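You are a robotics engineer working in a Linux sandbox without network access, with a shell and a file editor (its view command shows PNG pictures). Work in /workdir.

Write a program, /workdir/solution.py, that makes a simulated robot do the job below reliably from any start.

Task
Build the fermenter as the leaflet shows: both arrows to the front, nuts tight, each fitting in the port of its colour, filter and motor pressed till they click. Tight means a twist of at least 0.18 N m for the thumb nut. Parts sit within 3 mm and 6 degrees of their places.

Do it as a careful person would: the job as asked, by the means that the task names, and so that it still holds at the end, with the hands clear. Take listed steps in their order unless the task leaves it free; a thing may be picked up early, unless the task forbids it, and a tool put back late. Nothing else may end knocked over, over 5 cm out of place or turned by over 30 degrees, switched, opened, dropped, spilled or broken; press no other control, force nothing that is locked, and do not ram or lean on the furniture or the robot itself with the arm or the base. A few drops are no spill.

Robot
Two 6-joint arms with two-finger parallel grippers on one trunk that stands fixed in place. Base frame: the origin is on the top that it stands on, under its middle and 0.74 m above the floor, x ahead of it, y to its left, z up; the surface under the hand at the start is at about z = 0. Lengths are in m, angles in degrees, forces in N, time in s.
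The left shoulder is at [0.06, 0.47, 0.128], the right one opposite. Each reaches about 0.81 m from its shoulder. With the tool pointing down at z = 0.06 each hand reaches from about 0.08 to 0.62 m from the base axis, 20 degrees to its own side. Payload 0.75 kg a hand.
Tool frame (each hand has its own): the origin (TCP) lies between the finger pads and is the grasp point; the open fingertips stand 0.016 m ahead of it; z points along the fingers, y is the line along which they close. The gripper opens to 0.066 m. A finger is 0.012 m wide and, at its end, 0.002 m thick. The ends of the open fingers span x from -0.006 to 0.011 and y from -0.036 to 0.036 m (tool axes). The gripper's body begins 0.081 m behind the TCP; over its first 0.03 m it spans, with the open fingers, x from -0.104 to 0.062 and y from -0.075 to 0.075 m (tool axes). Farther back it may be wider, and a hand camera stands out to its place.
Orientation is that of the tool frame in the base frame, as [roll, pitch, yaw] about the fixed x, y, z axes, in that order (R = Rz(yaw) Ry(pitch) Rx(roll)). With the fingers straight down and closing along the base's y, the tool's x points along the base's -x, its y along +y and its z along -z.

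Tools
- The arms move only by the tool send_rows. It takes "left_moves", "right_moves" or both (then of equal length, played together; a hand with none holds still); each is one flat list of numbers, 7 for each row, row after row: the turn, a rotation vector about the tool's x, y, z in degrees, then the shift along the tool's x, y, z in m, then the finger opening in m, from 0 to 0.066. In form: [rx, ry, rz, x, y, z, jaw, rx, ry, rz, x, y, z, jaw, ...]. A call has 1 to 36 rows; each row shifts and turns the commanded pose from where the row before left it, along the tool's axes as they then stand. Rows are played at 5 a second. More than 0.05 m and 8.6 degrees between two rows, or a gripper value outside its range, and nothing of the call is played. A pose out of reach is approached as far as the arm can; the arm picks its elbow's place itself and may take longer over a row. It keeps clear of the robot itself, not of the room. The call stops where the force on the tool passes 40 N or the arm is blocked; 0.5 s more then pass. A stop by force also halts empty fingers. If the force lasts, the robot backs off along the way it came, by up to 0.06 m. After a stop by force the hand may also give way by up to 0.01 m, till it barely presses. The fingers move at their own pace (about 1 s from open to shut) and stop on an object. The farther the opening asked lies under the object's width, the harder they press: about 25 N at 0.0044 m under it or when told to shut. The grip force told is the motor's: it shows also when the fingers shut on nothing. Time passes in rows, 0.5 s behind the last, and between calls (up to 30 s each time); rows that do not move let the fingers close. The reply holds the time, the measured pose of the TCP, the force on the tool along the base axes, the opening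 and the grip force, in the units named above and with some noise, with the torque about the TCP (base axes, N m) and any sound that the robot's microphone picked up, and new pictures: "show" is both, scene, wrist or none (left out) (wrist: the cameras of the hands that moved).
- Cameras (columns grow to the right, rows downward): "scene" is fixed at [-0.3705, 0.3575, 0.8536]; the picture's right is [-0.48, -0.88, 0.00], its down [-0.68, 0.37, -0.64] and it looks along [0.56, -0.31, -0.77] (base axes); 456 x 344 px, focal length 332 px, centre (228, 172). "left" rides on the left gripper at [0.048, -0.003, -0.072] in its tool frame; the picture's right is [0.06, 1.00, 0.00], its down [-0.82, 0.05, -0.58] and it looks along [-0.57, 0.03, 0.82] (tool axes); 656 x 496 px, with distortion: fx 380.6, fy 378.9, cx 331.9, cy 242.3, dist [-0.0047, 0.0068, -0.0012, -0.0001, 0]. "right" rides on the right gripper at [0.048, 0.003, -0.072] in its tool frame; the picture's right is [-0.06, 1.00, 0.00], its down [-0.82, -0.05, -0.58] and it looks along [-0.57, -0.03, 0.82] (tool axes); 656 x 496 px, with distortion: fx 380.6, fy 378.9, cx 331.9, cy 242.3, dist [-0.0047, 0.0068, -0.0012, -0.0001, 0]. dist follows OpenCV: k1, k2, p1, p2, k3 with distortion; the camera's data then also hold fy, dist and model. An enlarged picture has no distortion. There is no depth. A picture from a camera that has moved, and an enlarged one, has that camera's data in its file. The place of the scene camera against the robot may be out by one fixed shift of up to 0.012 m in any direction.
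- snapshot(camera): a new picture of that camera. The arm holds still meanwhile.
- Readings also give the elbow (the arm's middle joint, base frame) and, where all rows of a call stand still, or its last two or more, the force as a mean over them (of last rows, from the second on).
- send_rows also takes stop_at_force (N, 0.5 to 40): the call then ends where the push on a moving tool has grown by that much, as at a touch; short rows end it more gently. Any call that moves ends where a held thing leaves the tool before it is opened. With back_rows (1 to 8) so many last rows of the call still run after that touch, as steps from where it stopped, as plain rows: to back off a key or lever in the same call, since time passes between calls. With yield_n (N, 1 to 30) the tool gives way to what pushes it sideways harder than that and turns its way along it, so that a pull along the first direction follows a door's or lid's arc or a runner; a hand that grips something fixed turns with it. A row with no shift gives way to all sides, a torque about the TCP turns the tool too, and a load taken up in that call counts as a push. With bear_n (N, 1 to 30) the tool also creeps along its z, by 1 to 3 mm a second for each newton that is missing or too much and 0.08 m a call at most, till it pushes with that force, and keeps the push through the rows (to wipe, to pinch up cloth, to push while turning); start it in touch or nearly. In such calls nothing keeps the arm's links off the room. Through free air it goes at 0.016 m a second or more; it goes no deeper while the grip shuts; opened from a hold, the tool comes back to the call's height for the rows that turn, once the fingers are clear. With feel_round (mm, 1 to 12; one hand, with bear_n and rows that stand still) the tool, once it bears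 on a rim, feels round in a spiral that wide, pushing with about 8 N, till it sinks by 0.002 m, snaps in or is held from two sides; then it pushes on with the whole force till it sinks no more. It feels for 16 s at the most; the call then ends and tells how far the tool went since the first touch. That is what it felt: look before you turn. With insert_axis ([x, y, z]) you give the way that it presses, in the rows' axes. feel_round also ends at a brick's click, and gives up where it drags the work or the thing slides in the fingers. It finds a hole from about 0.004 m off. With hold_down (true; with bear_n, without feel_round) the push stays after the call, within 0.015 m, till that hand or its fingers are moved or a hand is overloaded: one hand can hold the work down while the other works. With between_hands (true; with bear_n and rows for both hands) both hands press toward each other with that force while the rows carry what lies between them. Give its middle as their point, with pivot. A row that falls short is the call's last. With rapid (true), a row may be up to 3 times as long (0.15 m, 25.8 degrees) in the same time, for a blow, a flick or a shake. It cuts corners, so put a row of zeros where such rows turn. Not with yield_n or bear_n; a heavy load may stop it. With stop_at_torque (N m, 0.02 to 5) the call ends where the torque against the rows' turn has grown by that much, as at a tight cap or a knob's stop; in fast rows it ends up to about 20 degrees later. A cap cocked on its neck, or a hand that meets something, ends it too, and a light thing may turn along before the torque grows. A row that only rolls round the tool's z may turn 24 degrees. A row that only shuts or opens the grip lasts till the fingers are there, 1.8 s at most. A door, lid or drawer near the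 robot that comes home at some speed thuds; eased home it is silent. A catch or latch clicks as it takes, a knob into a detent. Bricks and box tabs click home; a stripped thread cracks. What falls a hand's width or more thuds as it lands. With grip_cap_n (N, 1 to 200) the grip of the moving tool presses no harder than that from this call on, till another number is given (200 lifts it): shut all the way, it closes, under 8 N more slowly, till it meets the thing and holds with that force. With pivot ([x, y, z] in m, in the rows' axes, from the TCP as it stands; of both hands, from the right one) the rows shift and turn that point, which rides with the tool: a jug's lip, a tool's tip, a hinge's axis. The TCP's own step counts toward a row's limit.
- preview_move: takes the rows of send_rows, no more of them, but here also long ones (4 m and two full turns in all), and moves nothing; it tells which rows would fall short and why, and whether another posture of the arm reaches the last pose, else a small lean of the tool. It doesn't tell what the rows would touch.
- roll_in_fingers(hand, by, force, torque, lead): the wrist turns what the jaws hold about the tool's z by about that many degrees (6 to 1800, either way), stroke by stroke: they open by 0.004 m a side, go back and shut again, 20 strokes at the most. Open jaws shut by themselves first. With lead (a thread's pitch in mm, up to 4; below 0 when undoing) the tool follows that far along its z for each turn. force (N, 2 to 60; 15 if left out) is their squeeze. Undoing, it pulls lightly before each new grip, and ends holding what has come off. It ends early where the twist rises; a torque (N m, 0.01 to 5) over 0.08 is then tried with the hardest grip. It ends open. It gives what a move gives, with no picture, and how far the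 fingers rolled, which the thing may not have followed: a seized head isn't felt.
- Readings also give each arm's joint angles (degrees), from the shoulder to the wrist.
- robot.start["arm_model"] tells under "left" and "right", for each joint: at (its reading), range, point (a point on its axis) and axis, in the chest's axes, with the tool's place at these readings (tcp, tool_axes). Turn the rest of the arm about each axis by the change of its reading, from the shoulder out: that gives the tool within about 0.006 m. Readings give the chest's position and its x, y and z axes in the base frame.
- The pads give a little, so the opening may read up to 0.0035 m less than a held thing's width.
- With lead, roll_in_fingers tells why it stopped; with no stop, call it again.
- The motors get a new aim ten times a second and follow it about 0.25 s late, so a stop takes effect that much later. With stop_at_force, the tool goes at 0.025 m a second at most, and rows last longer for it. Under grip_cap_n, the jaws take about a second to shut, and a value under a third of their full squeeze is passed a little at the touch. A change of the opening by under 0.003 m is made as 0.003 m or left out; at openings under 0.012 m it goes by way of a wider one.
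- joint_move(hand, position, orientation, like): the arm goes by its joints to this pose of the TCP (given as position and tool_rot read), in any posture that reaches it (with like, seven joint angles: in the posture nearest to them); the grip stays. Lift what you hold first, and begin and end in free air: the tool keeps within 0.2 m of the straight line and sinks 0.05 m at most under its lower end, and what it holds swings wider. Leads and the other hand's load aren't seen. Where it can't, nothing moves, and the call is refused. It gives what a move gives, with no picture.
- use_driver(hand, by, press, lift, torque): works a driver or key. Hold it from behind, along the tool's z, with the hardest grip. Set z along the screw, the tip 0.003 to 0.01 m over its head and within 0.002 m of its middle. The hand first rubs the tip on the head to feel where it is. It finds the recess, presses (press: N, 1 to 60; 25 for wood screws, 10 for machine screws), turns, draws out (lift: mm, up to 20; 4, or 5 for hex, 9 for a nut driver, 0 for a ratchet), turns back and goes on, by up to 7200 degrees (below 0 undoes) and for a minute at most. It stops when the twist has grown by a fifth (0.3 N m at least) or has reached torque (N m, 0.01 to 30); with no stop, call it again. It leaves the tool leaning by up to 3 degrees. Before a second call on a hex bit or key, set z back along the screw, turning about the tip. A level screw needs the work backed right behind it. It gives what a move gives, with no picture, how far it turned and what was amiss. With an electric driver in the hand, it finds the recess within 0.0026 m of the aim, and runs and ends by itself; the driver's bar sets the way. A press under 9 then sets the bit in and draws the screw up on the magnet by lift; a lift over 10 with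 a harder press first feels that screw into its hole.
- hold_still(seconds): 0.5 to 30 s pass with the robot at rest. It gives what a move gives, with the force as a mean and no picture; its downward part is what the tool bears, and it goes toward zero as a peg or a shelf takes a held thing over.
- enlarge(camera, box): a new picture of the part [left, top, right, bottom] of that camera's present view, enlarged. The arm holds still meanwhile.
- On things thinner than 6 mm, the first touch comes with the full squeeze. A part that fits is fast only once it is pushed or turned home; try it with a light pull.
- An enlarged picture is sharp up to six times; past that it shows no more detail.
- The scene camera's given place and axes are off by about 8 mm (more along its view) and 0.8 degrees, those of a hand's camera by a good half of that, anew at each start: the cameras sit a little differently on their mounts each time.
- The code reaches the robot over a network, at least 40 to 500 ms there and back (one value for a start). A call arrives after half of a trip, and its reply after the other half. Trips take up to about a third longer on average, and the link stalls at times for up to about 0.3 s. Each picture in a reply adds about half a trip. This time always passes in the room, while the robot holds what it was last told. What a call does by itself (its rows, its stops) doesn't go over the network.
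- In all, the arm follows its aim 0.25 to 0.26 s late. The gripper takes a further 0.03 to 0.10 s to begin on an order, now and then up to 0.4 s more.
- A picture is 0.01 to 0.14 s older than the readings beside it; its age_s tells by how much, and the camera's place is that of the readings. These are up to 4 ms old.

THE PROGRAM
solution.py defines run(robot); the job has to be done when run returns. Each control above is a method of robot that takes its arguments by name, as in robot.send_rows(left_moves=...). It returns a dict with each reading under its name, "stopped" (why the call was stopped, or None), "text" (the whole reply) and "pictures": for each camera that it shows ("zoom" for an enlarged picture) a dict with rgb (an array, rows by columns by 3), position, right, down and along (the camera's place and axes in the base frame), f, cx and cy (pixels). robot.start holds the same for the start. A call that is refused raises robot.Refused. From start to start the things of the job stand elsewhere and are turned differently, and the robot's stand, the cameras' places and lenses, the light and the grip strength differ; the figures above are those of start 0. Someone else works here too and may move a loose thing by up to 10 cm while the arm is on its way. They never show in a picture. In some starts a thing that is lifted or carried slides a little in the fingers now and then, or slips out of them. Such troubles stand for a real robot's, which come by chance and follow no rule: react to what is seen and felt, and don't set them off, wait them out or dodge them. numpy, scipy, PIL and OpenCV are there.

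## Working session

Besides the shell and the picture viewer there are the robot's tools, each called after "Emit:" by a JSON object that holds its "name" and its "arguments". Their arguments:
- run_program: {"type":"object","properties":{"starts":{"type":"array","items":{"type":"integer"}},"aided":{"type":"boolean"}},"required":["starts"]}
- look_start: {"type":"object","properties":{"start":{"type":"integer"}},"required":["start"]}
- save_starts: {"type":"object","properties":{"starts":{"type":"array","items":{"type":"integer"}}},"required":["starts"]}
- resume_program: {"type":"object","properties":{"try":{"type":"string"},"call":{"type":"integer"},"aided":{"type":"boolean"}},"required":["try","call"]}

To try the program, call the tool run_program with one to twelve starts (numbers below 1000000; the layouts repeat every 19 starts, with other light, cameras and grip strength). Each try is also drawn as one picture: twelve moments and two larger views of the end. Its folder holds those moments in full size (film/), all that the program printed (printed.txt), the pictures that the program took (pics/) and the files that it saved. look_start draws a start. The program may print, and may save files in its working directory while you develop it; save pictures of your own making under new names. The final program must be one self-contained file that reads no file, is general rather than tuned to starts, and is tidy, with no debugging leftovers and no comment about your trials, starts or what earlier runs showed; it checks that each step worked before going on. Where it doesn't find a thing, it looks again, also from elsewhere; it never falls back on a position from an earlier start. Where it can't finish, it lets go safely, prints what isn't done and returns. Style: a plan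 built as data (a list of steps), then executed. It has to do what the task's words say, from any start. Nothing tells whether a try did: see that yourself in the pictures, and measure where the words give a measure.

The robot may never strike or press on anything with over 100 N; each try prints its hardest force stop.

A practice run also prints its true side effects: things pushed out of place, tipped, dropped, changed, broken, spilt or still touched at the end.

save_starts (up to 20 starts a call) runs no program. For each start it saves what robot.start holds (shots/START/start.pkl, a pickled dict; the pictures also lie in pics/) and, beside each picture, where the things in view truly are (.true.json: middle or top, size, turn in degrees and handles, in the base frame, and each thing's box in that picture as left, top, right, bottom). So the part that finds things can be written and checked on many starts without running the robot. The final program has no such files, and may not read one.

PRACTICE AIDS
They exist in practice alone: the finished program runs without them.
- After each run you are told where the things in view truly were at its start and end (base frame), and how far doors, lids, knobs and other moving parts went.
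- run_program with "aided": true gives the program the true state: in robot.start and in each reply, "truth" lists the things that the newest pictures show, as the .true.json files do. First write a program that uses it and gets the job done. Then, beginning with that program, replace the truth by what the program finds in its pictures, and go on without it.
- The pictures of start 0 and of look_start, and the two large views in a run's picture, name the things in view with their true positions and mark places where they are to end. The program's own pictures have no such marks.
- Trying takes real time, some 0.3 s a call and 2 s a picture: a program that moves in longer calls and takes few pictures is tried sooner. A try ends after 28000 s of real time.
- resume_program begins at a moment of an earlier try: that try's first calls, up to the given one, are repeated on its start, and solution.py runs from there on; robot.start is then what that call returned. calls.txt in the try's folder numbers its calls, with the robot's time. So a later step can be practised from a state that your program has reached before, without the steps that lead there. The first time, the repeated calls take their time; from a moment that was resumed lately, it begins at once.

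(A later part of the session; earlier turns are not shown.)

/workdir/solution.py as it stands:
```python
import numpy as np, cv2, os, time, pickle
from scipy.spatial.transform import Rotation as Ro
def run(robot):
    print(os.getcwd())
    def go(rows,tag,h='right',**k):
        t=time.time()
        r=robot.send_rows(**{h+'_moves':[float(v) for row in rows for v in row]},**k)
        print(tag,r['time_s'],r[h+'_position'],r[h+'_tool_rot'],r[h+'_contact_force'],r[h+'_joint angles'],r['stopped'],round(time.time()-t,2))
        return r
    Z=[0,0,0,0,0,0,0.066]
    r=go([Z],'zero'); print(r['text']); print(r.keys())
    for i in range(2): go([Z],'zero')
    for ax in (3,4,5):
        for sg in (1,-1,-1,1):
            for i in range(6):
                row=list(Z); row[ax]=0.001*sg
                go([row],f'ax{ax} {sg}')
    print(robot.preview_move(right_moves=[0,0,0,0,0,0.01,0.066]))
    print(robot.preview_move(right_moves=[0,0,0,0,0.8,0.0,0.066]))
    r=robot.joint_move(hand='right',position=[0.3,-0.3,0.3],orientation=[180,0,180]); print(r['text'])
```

```bash
cd /workdir && cat runs/003*/printed.txt | cut -c1-700
```

```text
/workdir/runs/003_start0
zero 0.8 [0.2999, -0.3643, 0.3192] [-179.6, -0.6, 180.0] [-2.6, -0.7, -3.2] [23.8, -15.5, 0.0, 88.9, -0.1, 107.4, 23.7] None 0.48
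time_s: 0.8
left_position: [0.3001, 0.471, 0.3143]
left_tool_rot: [179.9, -0.8, -180.0]
left_contact_force: [1.3, 0.0, 1.7]
left_mean force: [0.11, 0.35, 0.88]
left_torque: [-0.07, 0.09, -0.02]
left_width: 0.066
left_grasp_force: 0.1
left_joint angles: [-0.2, -19.7, 0.0, 93.5, -0.1, 107.0, -0.2]
left_elbow: [0.0151, 0.4701, 0.431]
right_position: [0.2999, -0.3643, 0.3192]
right_tool_rot: [-179.6, -0.6, 180.0]
right_contact_force: [-2.6, -0.7, -3.2]
right_mean force: [-1.7, -0.83, -2.31]
right_torque: [0.13, -0.19, 0.05]
right_width: 0.066
right_grasp_force: 0.0
right_joint angles: [23.8, -15.5, 0.0, 88.9, -0.1, 107.4, 23.7]
right_elbow: [0.0391, -0.4791, 0.433]
right joints allow a turn about the tool's z of: [150.0, -190.0]
chest position: [-0.0001, 0.0, 0.128]
chest axes: [[1.0, 0.0, 0.0], [0.0, 1.0, 0.0], [0.0, 0.0, 1.0]]
dict_keys(['stopped', 'text', 'time_s', 'left_position', 'left_tool_rot', 'left_contact_force', 'left_mean force', 'left_torque', 'left_width', 'left_grasp_force', 'left_joint angles', 'left_elbow', 'right_position', 'right_tool_rot', 'right_contact_force', 'right_mean force', 'right_torque', 'right_width', 'right_grasp_force', 'right_joint angles', 'right_elbow', "right joints allow a turn about the tool's z of", 'chest position', 'chest axes', 'pictures'])
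zero 1.6 [0.2999, -0.3643, 0.3192] [-179.6, -0.6, 180.0] [-2.6, -1.3, -3.5] [23.8, -15.5, 0.0, 88.9, -0.1, 107.4, 23.7] None 0.45
zero 2.4 [0.2999, -0.3643, 0.3192] [-179.6, -0.6, 180.0] [-2.9, -0.8, -2.2] [23.8, -15.5, 0.0, 88.9, -0.1, 107.4, 23.7] None 0.43
ax3 1 3.2 [0.2999, -0.3643, 0.3192] [-179.6, -0.6, 180.0] [2.2, 0.8, -0.4] [23.8, -15.5, 0.0, 88.9, -0.1, 107.4, 23.7] None 0.44
ax3 1 4.0 [0.2996, -0.364, 0.3193] [-179.6, -0.6, -179.9] [3.4, 0.9, 1.7] [24.0, -15.5, 0.0, 88.9, -0.1, 107.4, 23.8] None 0.46
ax3 1 4.8 [0.2991, -0.3632, 0.3194] [-179.6, -0.6, -179.9] [7.2, 2.8, 5.8] [24.2, -15.5, 0.0, 88.9, -0.1, 107.4, 24.0] None 0.47
ax3 1 5.6 [0.2991, -0.3632, 0.3194] [-179.6, -0.6, -179.9] [7.1, 2.2, 5.3] [24.2, -15.5, 0.0, 88.9, -0.1, 107.4, 24.0] None 0.45
ax3 1 6.4 [0.2977, -0.3633, 0.3187] [-179.5, -0.7, -179.9] [7.9, 3.4, 5.7] [24.3, -15.7, 0.0, 89.2, -0.1, 107.4, 24.1] None 0.63
ax3 1 7.2 [0.297, -0.3631, 0.3191] [-179.5, -0.7, -179.9] [7.7, 2.4, 4.8] [24.3, -15.8, 0.0, 89.2, -0.1, 107.5, 24.2] None 0.44
ax3 -1 8.1 [0.297, -0.3631, 0.3191] [-179.5, -0.7, -179.9] [4.6, 2.5, 4.2] [24.3, -15.9, 0.0, 89.2, -0.1, 107.5, 24.2] None 0.44
ax3 -1 8.8 [0.297, -0.3632, 0.3191] [-179.5, -0.7, -179.9] [3.6, 1.4, 2.1] [24.3, -15.9, 0.0, 89.2, -0.1, 107.5, 24.2] None 0.43
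ax3 -1 9.7 [0.297, -0.3632, 0.3191] [-179.5, -0.7, -179.9] [2.4, 1.7, 4.3] [24.3, -15.9, 0.0, 89.2, -0.1, 107.5, 24.2] None 0.44
ax3 -1 10.5 [0.2971, -0.3635, 0.3191] [-179.5, -0.7, 180.0] [1.6, 0.5, 2.4] [24.2, -15.9, 0.0, 89.2, -0.1, 107.5, 24.1] None 0.42
ax3 -1 11.3 [0.2974, -0.3642, 0.3191] [-179.6, -0.7, 180.0] [-2.9, -0.7, -1.1] [24.1, -15.9, 0.0, 89.2, -0.1, 107.5, 24.0] None 0.44
ax3 -1 12.1 [0.2977, -0.3649, 0.3191] [-179.6, -0.7, 180.0] [-2.3, -0.8, -1.2] [24.0, -15.9, 0.0, 89.2, -0.1, 107.5, 23.9] None 0.59
ax3 -1 12.9 [0.2991, -0.3647, 0.3181] [-179.5, -0.9, -180.0] [-7.8, -2.8, -5.8] [23.8, -15.6, 0.0, 89.2, -0.1, 107.5, 23.8] None 0.44
ax3 -1 13.7 [0.3001, -0.3655, 0.3182] [-179.5, -0.8, -180.0] [-6.4, -1.6, -6.6] [23.7, -15.4, 0.0, 89.0, -0.1, 107.5, 23.6] None 0.42
ax3 -1 14.5 [0.3006, -0.3654, 0.3183] [-179.5, -0.8, -180.0] [-6.5, -2.5, -6.6] [23.7, -15.3, 0.0, 88.9, -0.1, 107.5, 23.6] None 0.45
ax3 -1 15.3 [0.3026, -0.3643, 0.3185] [-179.5, -0.8, -180.0] [-6.8, -2.2, -7.5] [23.6, -14.9, 0.0, 88.5, -0.1, 107.5, 23.5] None 0.47
ax3 -1 16.1 [0.3027, -0.3643, 0.3184] [-179.5, -0.8, -180.0] [-6.2, -1.5, -3.3] [23.6, -14.9, 0.0, 88.5, -0.1, 107.5, 23.5] None 0.46
ax3 -1 16.9 [0.3034, -0.3648, 0.3179] [-179.4, -0.9, -180.0] [-5.9, -2.7, -4.6] [23.4, -14.8, 0.0, 88.5, -0.1, 107.4, 23.4] None 0.46
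ax3 1 17.8 [0.3034, -0.3648, 0.3179] [-179.4, -0.9, -180.0] [-6.7, -2.3, -6.1] [23.5, -14.8, 0.0, 88.5, -0.1, 107.4, 23.4] None 0.61
ax3 1 18.6 [0.3034, -0.3648, 0.318] [-179.4, -0.9, -180.0] [-4.0, -1.6, -4.9] [23.5, -14.8, 0.0, 88.5, -0.1, 107.4, 23.4] None 0.45
ax3 1 19.4 [0.3034, -0.3648, 0.318] [-179.4, -0.9, -180.0] [0.3, -1.2, -1.0] [23.5, -14.8, 0.0, 88.4, -0.1, 107.4, 23.4] None 0.43
ax3 1 20.2 [0.3032, -0.3645, 0.318] [-179.4, -0.9, -179.9] [2.6, 0.6, 1.5] [23.5, -14.8, 0.0, 88.4, -0.1, 107.5, 23.4] None 0.4
ax3 1 21.0 [0.3028, -0.3632, 0.3179] [-179.4, -0.9, -180.0] [6.5, 3.6, 4.8] [23.8, -14.8, 0.0, 88.4, -0.1, 107.5, 23.7] None 0.4
ax3 1 21.8 [0.3021, -0.3627, 0.3183] [-179.5, -0.8, -180.0] [7.7, 3.1, 6.1] [24.0, -14.9, 0.0, 88.5, -0.1, 107.5, 23.9] None 0.4
ax4 1 22.6 [0.302, -0.3626, 0.3183] [-179.5, -0.8, -179.9] [8.3, 2.8, 6.5] [24.0, -14.9, 0.0, 88.5, -0.1, 107.5, 23.9] None 0.4
ax4 1 23.4 [0.3016, -0.3621, 0.3183] [-179.5, -0.8, -179.9] [3.9, 1.2, 1.5] [24.1, -14.9, 0.0, 88.5, -0.1, 107.5, 24.0] None 0.56
ax4 1 24.2 [0.3014, -0.3613, 0.3182] [-179.5, -0.8, -179.9] [5.0, 1.3, 1.9] [24.4, -14.9, 0.0, 88.5, -0.1, 107.5, 24.2] None 0.41
ax4 1 25.0 [0.3008, -0.3599, 0.3184] [-179.5, -0.8, -179.9] [2.1, 0.2, -0.5] [24.7, -14.9, 0.0, 88.5, -0.1, 107.5, 24.5] None 0.43
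ax4 1 25.8 [0.3002, -0.359, 0.3183] [-179.5, -0.8, -179.9] [1.9, 0.5, 0.6] [24.9, -14.9, 0.0, 88.5, -0.1, 107.5, 24.7] None 0.42
ax4 1 26.6 [0.2999, -0.3581, 0.3185] [-179.5, -0.8, -179.9] [0.1, -0.1, -1.4] [25.1, -14.9, 0.0, 88.5, -0.1, 107.5, 24.9] None 0.43
ax4 -1 27.4 [0.2999, -0.3581, 0.3185] [-179.5, -0.8, -179.9] [0.6, 1.0, -0.2] [25.1, -14.9, 0.0, 88.5, -0.1, 107.5, 24.9] None 0.4
ax4 -1 28.2 [0.3, -0.3582, 0.3185] [-179.5, -0.8, -179.9] [2.4, 1.3, 1.2] [25.1, -14.9, 0.0, 88.5, -0.1, 107.5, 24.9] None 0.41
ax4 -1 29.1 [0.3006, -0.3598, 0.3184] [-179.5, -0.8, -179.9] [3.7, 3.0, 0.8] [24.7, -14.9, 0.0, 88.5, -0.1, 107.5, 24.6] None 0.58
ax4 -1 29.9 [0.3009, -0.3603, 0.3184] [-179.5, -0.8, -179.9] [4.5, 2.6, 2.7] [24.6, -14.9, 0.0, 88.5, -0.1, 107.5, 24.4] None 0.41
ax4 -1 30.7 [0.3012, -0.3613, 0.3183] [-179.5, -0.9, -179.9] [5.0, 2.9, 4.2] [24.4, -14.9, 0.0, 88.5, -0.1, 107.5, 24.2] None 0.4
ax4 -1 31.5 [0.3015, -0.3622, 0.3182] [-179.5, -0.9, -180.0] [5.2, 3.7, 3.3] [24.2, -14.9, 0.0, 88.5, -0.1, 107.5, 24.1] None 0.4
ax4 -1 32.3 [0.3021, -0.3634, 0.3184] [-179.5, -0.8, -180.0] [6.8, 3.1, 5.3] [23.8, -14.9, 0.0, 88.5, -0.1, 107.5, 23.8] None 0.43
ax4 -1 33.1 [0.3014, -0.3648, 0.3179] [-179.4, -0.9, -180.0] [7.7, 3.9, 7.2] [23.7, -15.1, 0.0, 88.8, -0.1, 107.5, 23.6] None 0.41
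ax4 -1 33.9 [0.3017, -0.366, 0.3178] [-179.4, -0.9, -180.0] [6.9, 2.7, 3.8] [23.4, -15.1, 0.0, 88.8, -0.1, 107.5, 23.3] None 0.39
ax4 -1 34.7 [0.3016, -0.3661, 0.318] [-179.5, -0.9, -180.0] [7.3, 3.3, 5.7] [23.4, -15.2, 0.0, 88.8, -0.1, 107.5, 23.3] None 0.56
ax4 -1 35.5 [0.3023, -0.3673, 0.3181] [-179.5, -0.9, -179.9] [6.7, 3.4, 5.1] [23.1, -15.2, 0.0, 88.8, -0.1, 107.5, 22.9] None 0.43
ax4 -1 36.4 [0.3023, -0.3673, 0.3182] [-179.5, -0.9, -179.9] [7.0, 2.8, 5.1] [23.1, -15.2, 0.0, 88.8, -0.1, 107.5, 22.9] None 0.38
ax4 1 37.2 [0.3023, -0.3673, 0.3182] [-179.5, -0.9, -179.9] [6.6, 3.5, 5.9] [23.1, -15.2, 0.0, 88.8, -0.1, 107.5, 22.9] None 0.39
ax4 1 38.0 [0.3023, -0.3673, 0.3182] [-179.5, -0.9, -179.9] [6.9, 2.8, 3.3] [23.1, -15.2, 0.0, 88.8, -0.1, 107.5, 22.9] None 0.44
ax4 1 38.8 [0.3017, -0.3667, 0.3182] [-179.5, -0.9, -179.9] [3.4, 1.2, 2.5] [23.2, -15.2, 0.0, 88.8, -0.1, 107.5, 23.0] None 0.41
ax4 1 39.6 [0.3015, -0.366, 0.3183] [-179.5, -0.9, -179.9] [4.3, 0.8, 2.5] [23.4, -15.2, 0.0, 88.8, -0.1, 107.5, 23.2] None 0.39
ax4 1 40.4 [0.3014, -0.3655, 0.3183] [-179.5, -0.9, -179.9] [4.6, 1.8, 1.6] [23.5, -15.2, 0.0, 88.8, -0.1, 107.5, 23.4] None 0.55
ax4 1 41.2 [0.3012, -0.365, 0.3183] [-179.5, -0.9, -180.0] [4.2, 1.0, 2.6] [23.7, -15.2, 0.0, 88.8, -0.1, 107.5, 23.5] None 0.42
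ax5 1 42.0 [0.3009, -0.3643, 0.3171] [-179.4, -0.9, -180.0] [6.8, 1.9, 7.2] [23.8, -15.2, 0.0, 89.0, -0.1, 107.3, 23.7] None 0.4
ax5 1 42.8 [0.3012, -0.3642, 0.3165] [-179.5, -0.9, -180.0] [6.4, 2.7, 6.2] [23.8, -15.2, 0.0, 89.1, -0.1, 107.1, 23.7] None 0.41
ax5 1 43.6 [0.3012, -0.3642, 0.3165] [-179.5, -0.9, -180.0] [6.8, 2.7, 6.6] [23.8, -15.2, 0.0, 89.2, -0.1, 107.1, 23.7] None 0.42
ax5 1 44.4 [0.3018, -0.3639, 0.3147] [-179.5, -0.9, -180.0] [7.0, 1.8, 7.0] [23.8, -15.2, 0.0, 89.5, -0.1, 106.7, 23.7] None 0.43
ax5 1 45.2 [0.3019, -0.3637, 0.3139] [-179.5, -0.8, -180.0] [6.9, 2.2, 5.8] [23.8, -15.2, 0.0, 89.6, -0.1, 106.6, 23.7] None 0.4
ax5 1 46.0 [0.3018, -0.3637, 0.3122] [-179.4, -1.0, -180.0] [7.5, 2.8, 6.7] [23.8, -15.2, 0.0, 90.0, -0.1, 106.4, 23.7] None 0.55
ax5 -1 46.8 [0.3018, -0.3637, 0.3121] [-179.4, -1.0, -180.0] [4.7, 1.6, 3.1] [23.8, -15.2, 0.0, 90.0, -0.1, 106.4, 23.7] None 0.44
ax5 -1 47.6 [0.3018, -0.3637, 0.3121] [-179.4, -1.0, -180.0] [1.9, 0.1, -0.2] [23.8, -15.2, 0.0, 90.0, -0.1, 106.4, 23.7] None 0.39
ax5 -1 48.4 [0.3014, -0.3639, 0.3121] [-179.4, -1.1, 180.0] [-1.0, -0.9, -5.3] [23.8, -15.2, 0.0, 90.0, -0.1, 106.5, 23.7] None 0.39
ax5 -1 49.2 [0.3007, -0.3643, 0.3125] [-179.3, -1.3, 180.0] [-0.6, -0.9, -5.5] [23.8, -15.2, 0.0, 90.0, -0.1, 106.8, 23.7] None 0.42
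ax5 -1 50.1 [0.3002, -0.3642, 0.3147] [-179.3, -1.2, 180.0] [-1.4, -1.6, -6.1] [23.9, -15.2, 0.0, 89.6, -0.1, 107.1, 23.7] None 0.42
ax5 -1 50.9 [0.3001, -0.3643, 0.3152] [-179.3, -1.2, 180.0] [-2.4, -0.9, -6.9] [23.9, -15.2, 0.0, 89.4, -0.1, 107.2, 23.7] None 0.4
ax5 -1 51.7 [0.3002, -0.3642, 0.3166] [-179.4, -1.1, 180.0] [-2.4, -0.6, -6.9] [23.9, -15.2, 0.0, 89.2, -0.1, 107.4, 23.7] None 0.53
ax5 -1 52.6 [0.2999, -0.3641, 0.3182] [-179.4, -1.0, 180.0] [-2.1, -1.9, -6.3] [23.9, -15.2, 0.0, 88.8, -0.1, 107.7, 23.8] None 0.48
ax5 -1 53.4 [0.2998, -0.364, 0.3196] [-179.4, -0.9, 180.0] [-3.9, -1.9, -7.1] [24.0, -15.2, 0.0, 88.5, -0.1, 107.8, 23.8] None 0.41
ax5 -1 54.2 [0.2995, -0.3641, 0.3205] [-179.4, -0.9, 180.0] [-3.8, -2.2, -6.9] [24.0, -15.2, 0.0, 88.3, -0.1, 108.0, 23.8] None 0.4
ax5 -1 55.0 [0.2993, -0.364, 0.3217] [-179.5, -0.9, 180.0] [-4.6, -1.0, -6.1] [24.0, -15.2, 0.0, 88.1, -0.1, 108.2, 23.8] None 0.41
ax5 -1 55.8 [0.2992, -0.3643, 0.3227] [-179.5, -0.9, 180.0] [-4.6, -3.2, -6.5] [24.0, -15.2, 0.0, 87.9, -0.1, 108.4, 23.8] None 0.42
ax5 1 56.6 [0.2992, -0.3643, 0.3227] [-179.5, -0.9, 180.0] [-5.3, -1.7, -7.4] [24.0, -15.2, 0.0, 87.9, -0.1, 108.4, 23.8] None 0.41
ax5 1 57.5 [0.2992, -0.3642, 0.3228] [-179.5, -0.9, 180.0] [0.3, 0.3, 1.4] [24.0, -15.2, 0.0, 87.9, -0.1, 108.4, 23.8] None 0.57
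ax5 1 58.2 [0.2998, -0.3639, 0.3229] [-179.6, -0.7, -179.9] [2.1, 1.1, 4.0] [24.0, -15.2, 0.0, 87.9, -0.1, 108.2, 23.8] None 0.43
ax5 1 59.1 [0.3005, -0.3637, 0.3229] [-179.6, -0.5, -179.9] [3.6, 0.8, 4.7] [24.0, -15.2, 0.0, 87.9, -0.1, 108.0, 23.8] None 0.39
ax5 1 59.9 [0.3005, -0.3638, 0.321] [-179.6, -0.6, -179.9] [3.6, 1.0, 6.7] [24.0, -15.2, 0.0, 88.3, -0.1, 107.8, 23.8] None 0.44
ax5 1 60.7 [0.3007, -0.3635, 0.3202] [-179.6, -0.6, -179.9] [4.4, 3.0, 5.1] [24.0, -15.2, 0.0, 88.4, -0.1, 107.6, 23.8] None 0.44
{'stopped': None, 'text': 'every row is in reach', 'every row is in reach': '', 'pictures': {}}
{'stopped': None, 'text': 'right hand would fall short: row 1 (row 1: joint 5 at its end (1 is at the shoulder); short by 0.511 m and 0.0 degrees; no clear posture reaches the last pose from here)', 'right hand would fall short': 'row 1 (row 1: joint 5 at its end (1 is at the shoulder); short by 0.511 m and 0.0 degrees; no clear posture reaches the last pose from here)', 'pictures': {}}
time_s: 61.9
left_position: [0.3001, 0.471, 0.3143]
left_tool_rot: [179.9, -0.8, -180.0]
left_contact_force: [0.2, 0.0, 1.3]
left_torque: [-0.08, 0.06, -0.03]
left_width: 0.066
left_grasp_force: 0.2
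left_joint angles: [-0.2, -19.7, 0.0, 93.5, -0.1, 107.0, -0.2]
left_elbow: [0.0151, 0.4701, 0.431]
right_position: [0.2998, -0.3006, 0.2991]
right_tool_rot: [-179.6, -0.3, -179.8]
right_contact_force: [-0.3, 0.8, 4.2]
right_torque: [-0.15, 0.18, 0.01]
right_width: 0.066
right_grasp_force: 0.1
right_joint angles: [35.3, -10.8, 0.0, 88.4, -0.1, 102.9, 35.1]
right_elbow: [0.062, -0.469, 0.434]
chest position: [-0.0001, 0.0, 0.128]
chest axes: [[1.0, 0.0, 0.0], [0.0, 1.0, 0.0], [0.0, 0.0, 1.0]]
```

```bash
cd /workdir && cat > dev/base0.py <<'E'
import numpy as np, cv2, pickle, time
from scipy.spatial.transform import Rotation
UP=np.array([0,0,1.])
def rot(v): return Rotation.from_rotvec(np.asarray(v,float)).as_matrix()
def rotvec(R): return Rotation.from_matrix(R).as_rotvec()
def rz(d): return rot([0,0,np.radians(d)])
def ry(d): return rot([0,np.radians(d),0])
def rx(d): return rot([np.radians(d),0,0])
def pose(R=np.eye(3),p=(0,0,0)):
    T=np.eye(4); T[:3,:3]=R; T[:3,3]=p; return T
inv=np.linalg.inv
L1,L2,L3,BEND=0.30594,0.3,0.1997,78.69
def fk(S,q):
    R0=rz(q[0]); R1=R0@ry(q[1]-BEND); R2=R0@ry(q[1]+q[2]-90)
    W=S+R1[:,0]*L1+R2[:,0]*L2
    R=R2@rx(q[3])@ry(q[4])@rx(q[5])@ry(90)
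    return pose(R,W+R[:,2]*L3)
def ik(S,T):
    W=T[:3,3]-T[:3,2]*L3-S; d=min(np.linalg.norm(W),L1+L2-1e-4)
    az=np.degrees(np.arctan2(W[1],W[0])); el=np.degrees(np.arctan2(W[2],np.hypot(W[0],W[1])))
    a=np.degrees(np.arccos((L1*L1+d*d-L2*L2)/(2*L1*d))); b=np.degrees(np.arccos((L2*L2+d*d-L1*L1)/(2*L2*d)))
    q1=BEND-el-a; q2=90-q1-(el-b)
    M=(rz(az)@ry(q1+q2-90)).T@T[:3,:3]@ry(-90)
    return np.r_[az,q1,q2,Rotation.from_matrix(M).as_euler('XYX',degrees=True)]
class Arm:
    def __init__(s,rig,h):
        s.rig,s.h=rig,h; s.S=np.array([0.06,0.47 if h=='left' else -0.47,0.128]); s.jaw=0.066
    def T(s):
        r=s.rig.last; return pose(Rotation.from_euler('xyz',r[s.h+'_tool_rot'],degrees=True).as_matrix(),r[s.h+'_position'])
    def at(s,p,lean=0,roll=0):
        p=np.array(p,float); az=np.degrees(np.arctan2(p[1]-s.S[1],p[0]-s.S[0]))
        return pose(rz(az)@ry(180-lean)@rz(roll),p)
    def send(s,rows,**k):
        for i in range(0,len(rows),36):
            r=s.rig.robot.send_rows(**{s.h+'_moves':[float(v) for row in rows[i:i+36] for v in row]},**k); s.rig.last=r
            if r['stopped']: print('STOP',r['stopped']); break
        return r
    def move(s,T,step=0.03,**k):
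        A=s.T(); qa,qb=ik(s.S,A),ik(s.S,T)
        n=max(1,int(np.ceil(np.linalg.norm(T[:3,3]-A[:3,3])/step)))
        while True:
            P=[pose(fk(s.S,qa+(qb-qa)*t)[:3,:3],A[:3,3]+(T[:3,3]-A[:3,3])*t) for t in np.linspace(0,1,n+1)]
            D=[inv(a)@b for a,b in zip(P,P[1:])]
            rows=[np.r_[np.degrees(rotvec(d[:3,:3])),d[:3,3],s.jaw] for d in D]
            if max(np.linalg.norm(r[:3]) for r in rows)<8.4: break
            n+=1
        return s.send(rows,**k)
    def grip(s,w,**k):
        s.jaw=w; return s.send([[0,0,0,0,0,0,w]],**k)
    def view(s,target,dist,lean,roll):
        T=s.at(target,lean,roll)
        for _ in range(30):
            p=np.array(target)-T[:3,:3]@(np.array([0.048,0,-0.072])+dist*np.array([-0.574,0,0.819]))
            T=s.at((p+T[:3,3])/2,lean,roll)
        return T
class Rig:
    def __init__(s,robot):
        s.robot=robot; s.last=robot.start; s.L=Arm(s,'left'); s.R=Arm(s,'right'); s.log=[]
    def snap(s,cam,tag,box=None):
        r=s.robot.enlarge(camera=cam,box=box) if box else s.robot.snapshot(camera=cam)
        p=dict(r['pictures']['zoom' if box else cam]); p.update(tag=tag,cam=cam,truth=r.get('truth'),state={k:v for k,v in s.last.items() if k not in('pictures','text')})
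        s.log.append(p); pickle.dump(p,open(f's{len(s.log)-1:03d}.pkl','wb')); return p
E
cat > dev/survey.py <<'E'
def run(robot):
    g=Rig(robot); L,R=g.L,g.R
    def tour(a,tag,tg,views,zmin):
        for d,lean,roll in views:
            T=a.view(tg,d,lean,roll); q=ik(a.S,T)
            W=np.linalg.norm(T[:3,3]-T[:3,2]*L3-a.S)
            if T[2,3]<zmin or W>0.595 or q[4]>124: print('skip',tag,d,lean,roll,T[:3,3].round(2),round(W,3)); continue
            r=a.move(T); g.snap(a.h,tag)
            print(len(g.log)-1,tag,d,lean,roll,(1000*(a.T()-T)[:3,3]).round(0))
    for a in (L,R):
        for w in (0.066,0.036,0.02,0.008,0.0):
            a.grip(w); g.snap(a.h,'fingers')
        a.grip(0.066)
    tour(R,'holder',[0.301,-0.319,0.113],[(0.25,0,0),(0.2,0,60),(0.2,10,120),(0.22,25,170),(0.2,-10,0),(0.2,0,-90)],0.2)
    tour(R,'stand',[0.168,-0.05,0.1],[(0.3,0,0),(0.24,0,-40),(0.22,0,0),(0.25,0,45),(0.22,15,90),(0.2,30,170),(0.26,45,170),(0.25,-10,0)],0.195)
    R.move(R.at([0.1,-0.24,0.22]))
    tour(R,'motor',[0.065,-0.276,0.018],[(0.25,-15,0),(0.2,0,90),(0.16,0,170),(0.16,-10,0),(0.25,0,-80)],0.07)
    R.move(R.at([0.1,-0.28,0.3]))
    L.move(L.at([0.25,0.3,0.3]))
    tour(L,'stand',[0.168,-0.05,0.1],[(0.3,5,0),(0.24,10,-40),(0.25,10,45),(0.2,40,170)],0.195)
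    tour(L,'shaft',[0.218,0.132,0.06],[(0.3,0,0),(0.25,0,-60),(0.25,0,60),(0.23,25,170)],0.18)
    tour(L,'plate',[0.049,0.161,0.01],[(0.3,0,0),(0.2,0,0),(0.2,0,50),(0.2,25,170),(0.15,0,0),(0.2,0,-50)],0.06)
    tour(L,'nut',[0.038,0.314,0.01],[(0.2,-10,0),(0.13,0,0),(0.13,0,90)],0.04)
    L.move(L.at([0.2,0.3,0.25]))
    for y in (0.3,0.15):
        L.move(pose(ry(180-15),[0.25,y,0.25])); g.snap('left','leaflet')
E
cat dev/base0.py dev/survey.py > solution.py
cat > dev/mm.py <<'E'
import sys,pickle,cv2,numpy as np,glob
def mont(ims,out,cols=3,w=None):
    if w: ims=[cv2.resize(i,(w,int(i.shape[0]*w/i.shape[1])),interpolation=cv2.INTER_AREA) for i in ims]
    H=max(i.shape[0] for i in ims); W=max(i.shape[1] for i in ims)
    rows=(len(ims)+cols-1)//cols; o=np.zeros((rows*H,cols*W,3),np.uint8)
    for k,i in enumerate(ims): o[k//cols*H:k//cols*H+i.shape[0],k%cols*W:k%cols*W+i.shape[1]]=i
    cv2.imwrite(out,o)
if __name__=='__main__':
    d=glob.glob(f'/workdir/runs/{int(sys.argv[1]):03d}_*')[0]; ims=[]
    for k in eval(sys.argv[2]):
        p=pickle.load(open(f'{d}/s{k:03d}.pkl','rb')); im=p['rgb'][:,:,::-1].copy(); cv2.putText(im,f"{k} {p['tag']}",(5,20),0,0.7,(0,0,255),2); ims.append(im)
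    mont(ims,'/workdir/out/m.png',int(sys.argv[3]) if len(sys.argv)>3 else 3,int(sys.argv[4]) if len(sys.argv)>4 else None)
E
python3 -c "
exec(open('dev/base0.py').read())
S=np.array([0.06,-0.47,0.128]); T=fk(S,[23.84,-15.52,88.88,-0.12,107.37,23.73]); print(T.round(4),ik(S,T))"
```

```text
[[-0.9999 -0.0013 -0.0108  0.3002]
 [-0.0013  1.     -0.007  -0.3643]
 [ 0.0109 -0.007  -0.9999  0.3193]
 [ 0.      0.      0.      1.    ]] [ 23.84 -15.52  88.88  -0.12 107.37  23.73]
```

Emit:
{"name": "run_program", "arguments": {"starts": [14], "aided": true}}

```text
start 14: the program ran to its end; ended at 138 s after 102 calls; force stops 0; side effects: none; picture: runs/004_start14/film.png
truly, at the start (base frame, m): stirrer shaft middle [0.218, 0.132, 0.073], turned 1.0 degrees; head plate middle [0.049, 0.161, 0.017], turned 16.0 degrees; acidity probe middle [0.351, -0.355, 0.082], turned -63.0 degrees; oxygen probe middle [0.326, -0.306, 0.082], turned -63.0 degrees; temperature probe middle [0.276, -0.332, 0.084], turned -63.0 degrees; air pipe middle [0.251, -0.283, 0.079], turned -63.0 degrees; condenser middle [0.301, -0.257, 0.131], turned -63.0 degrees; thumb nut middle [0.038, 0.314, 0.009], turned -43.0 degrees; thumb nut middle [0.27, 0.23, 0.009], turned 177.0 degrees; air filter middle [0.301, -0.381, 0.122], turned 117.0 degrees; stirrer motor middle [0.065, -0.276, 0.018], turned 156.0 degrees; probe holder middle [0.301, -0.319, 0.057], turned -63.0 degrees; reagent jar cap middle [0.548, 0.56, 0.098], turned -75.0 degrees; reagent jar middle [0.548, 0.56, 0.052], turned -75.0 degrees; leaflet middle [0.432, 0.197, 0.133], turned -90.0 degrees; fermenter stand middle [0.168, -0.05, 0.079], turned -90.0 degrees
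truly, at the end (base frame, m): stirrer shaft middle [0.218, 0.132, 0.073], turned 1.0 degrees; head plate middle [0.049, 0.161, 0.017], turned 16.0 degrees; acidity probe middle [0.351, -0.355, 0.082], turned -63.0 degrees; oxygen probe middle [0.326, -0.306, 0.082], turned -63.0 degrees; temperature probe middle [0.276, -0.332, 0.084], turned -63.0 degrees; air pipe middle [0.251, -0.283, 0.079], turned -63.0 degrees; condenser middle [0.301, -0.257, 0.131], turned -63.0 degrees; thumb nut middle [0.038, 0.314, 0.009], turned -43.0 degrees; thumb nut middle [0.27, 0.23, 0.009], turned 177.0 degrees; air filter middle [0.301, -0.381, 0.122], turned 117.0 degrees; stirrer motor middle [0.065, -0.276, 0.018], turned 156.0 degrees; leaflet middle [0.432, 0.197, 0.133], turned -90.0 degrees; fermenter stand middle [0.168, -0.05, 0.079], turned -90.0 degrees; probe holder middle [0.301, -0.319, 0.057], turned -63.0 degrees
10 holder 0.25 0 0 [0. 2. 2.]
11 holder 0.2 0 60 [-1. -2.  0.]
12 holder 0.2 10 120 [-2. -3. -4.]
13 holder 0.22 25 170 [3. 4. 1.]
14 holder 0.2 -10 0 [-2.  0. -0.]
15 holder 0.2 0 -90 [-1. -1.  0.]
16 stand 0.3 0 0 [ 3. -4. -3.]
17 stand 0.24 0 -40 [-1.  0.  1.]
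18 stand 0.22 0 0 [ 3.  4. -3.]
19 stand 0.25 0 45 [-1. -1. -4.]
20 stand 0.22 15 90 [1. 2. 5.]
21 stand 0.2 30 170 [-3. -1.  1.]
22 stand 0.26 45 170 [ 1. -0. -3.]
23 stand 0.25 -10 0 [-2. -2.  2.]
24 motor 0.25 -15 0 [ 0.  3. -1.]
25 motor 0.2 0 90 [-1. -3.  2.]
26 motor 0.16 0 170 [-1. -5. -5.]
27 motor 0.16 -10 0 [-0.  6.  0.]
28 motor 0.25 0 -80 [-3. -4. -4.]
29 stand 0.3 5 0 [ 0.  2. -2.]
30 stand 0.24 10 -40 [-0. -6.  6.]
31 stand 0.25 10 45 [ -0.  -0. -12.]
32 stand 0.2 40 170 [ 1. -1.  3.]
33 shaft 0.3 0 0 [ 0. -1.  2.]
34 shaft 0.25 0 -60 [-0.  6.  1.]
35 shaft 0.25 0 60 [-2. -1. -1.]
36 shaft 0.23 25 170 [ 2. -1.  3.]
37 plate 0.3 0 0 [ 1. -2. -3.]
38 plate 0.2 0 0 [1. 2. 3.]
39 plate 0.2 0 50 [-3.  5. -5.]
40 plate 0.2 25 170 [ 1. -5. -0.]
41 plate 0.15 0 0 [ 1. -2.  4.]
42 plate 0.2 0 -50 [ 0.  6. -6.]
43 nut 0.2 -10 0 [-3. -7.  3.]
44 nut 0.13 0 0 [ 0. 16. 61.]
45 nut 0.13 0 90 [-22.  41.  60.]
```

```bash
cd /workdir && python3 dev/mm.py 4 "[0,2,4,10,12,13,16,18,21]" 3 && cp out/m.png out/m1.png && python3 dev/mm.py 4 "[25,26,27,34,35,38,41,44,47]" 3
```

```text
(no output)
```

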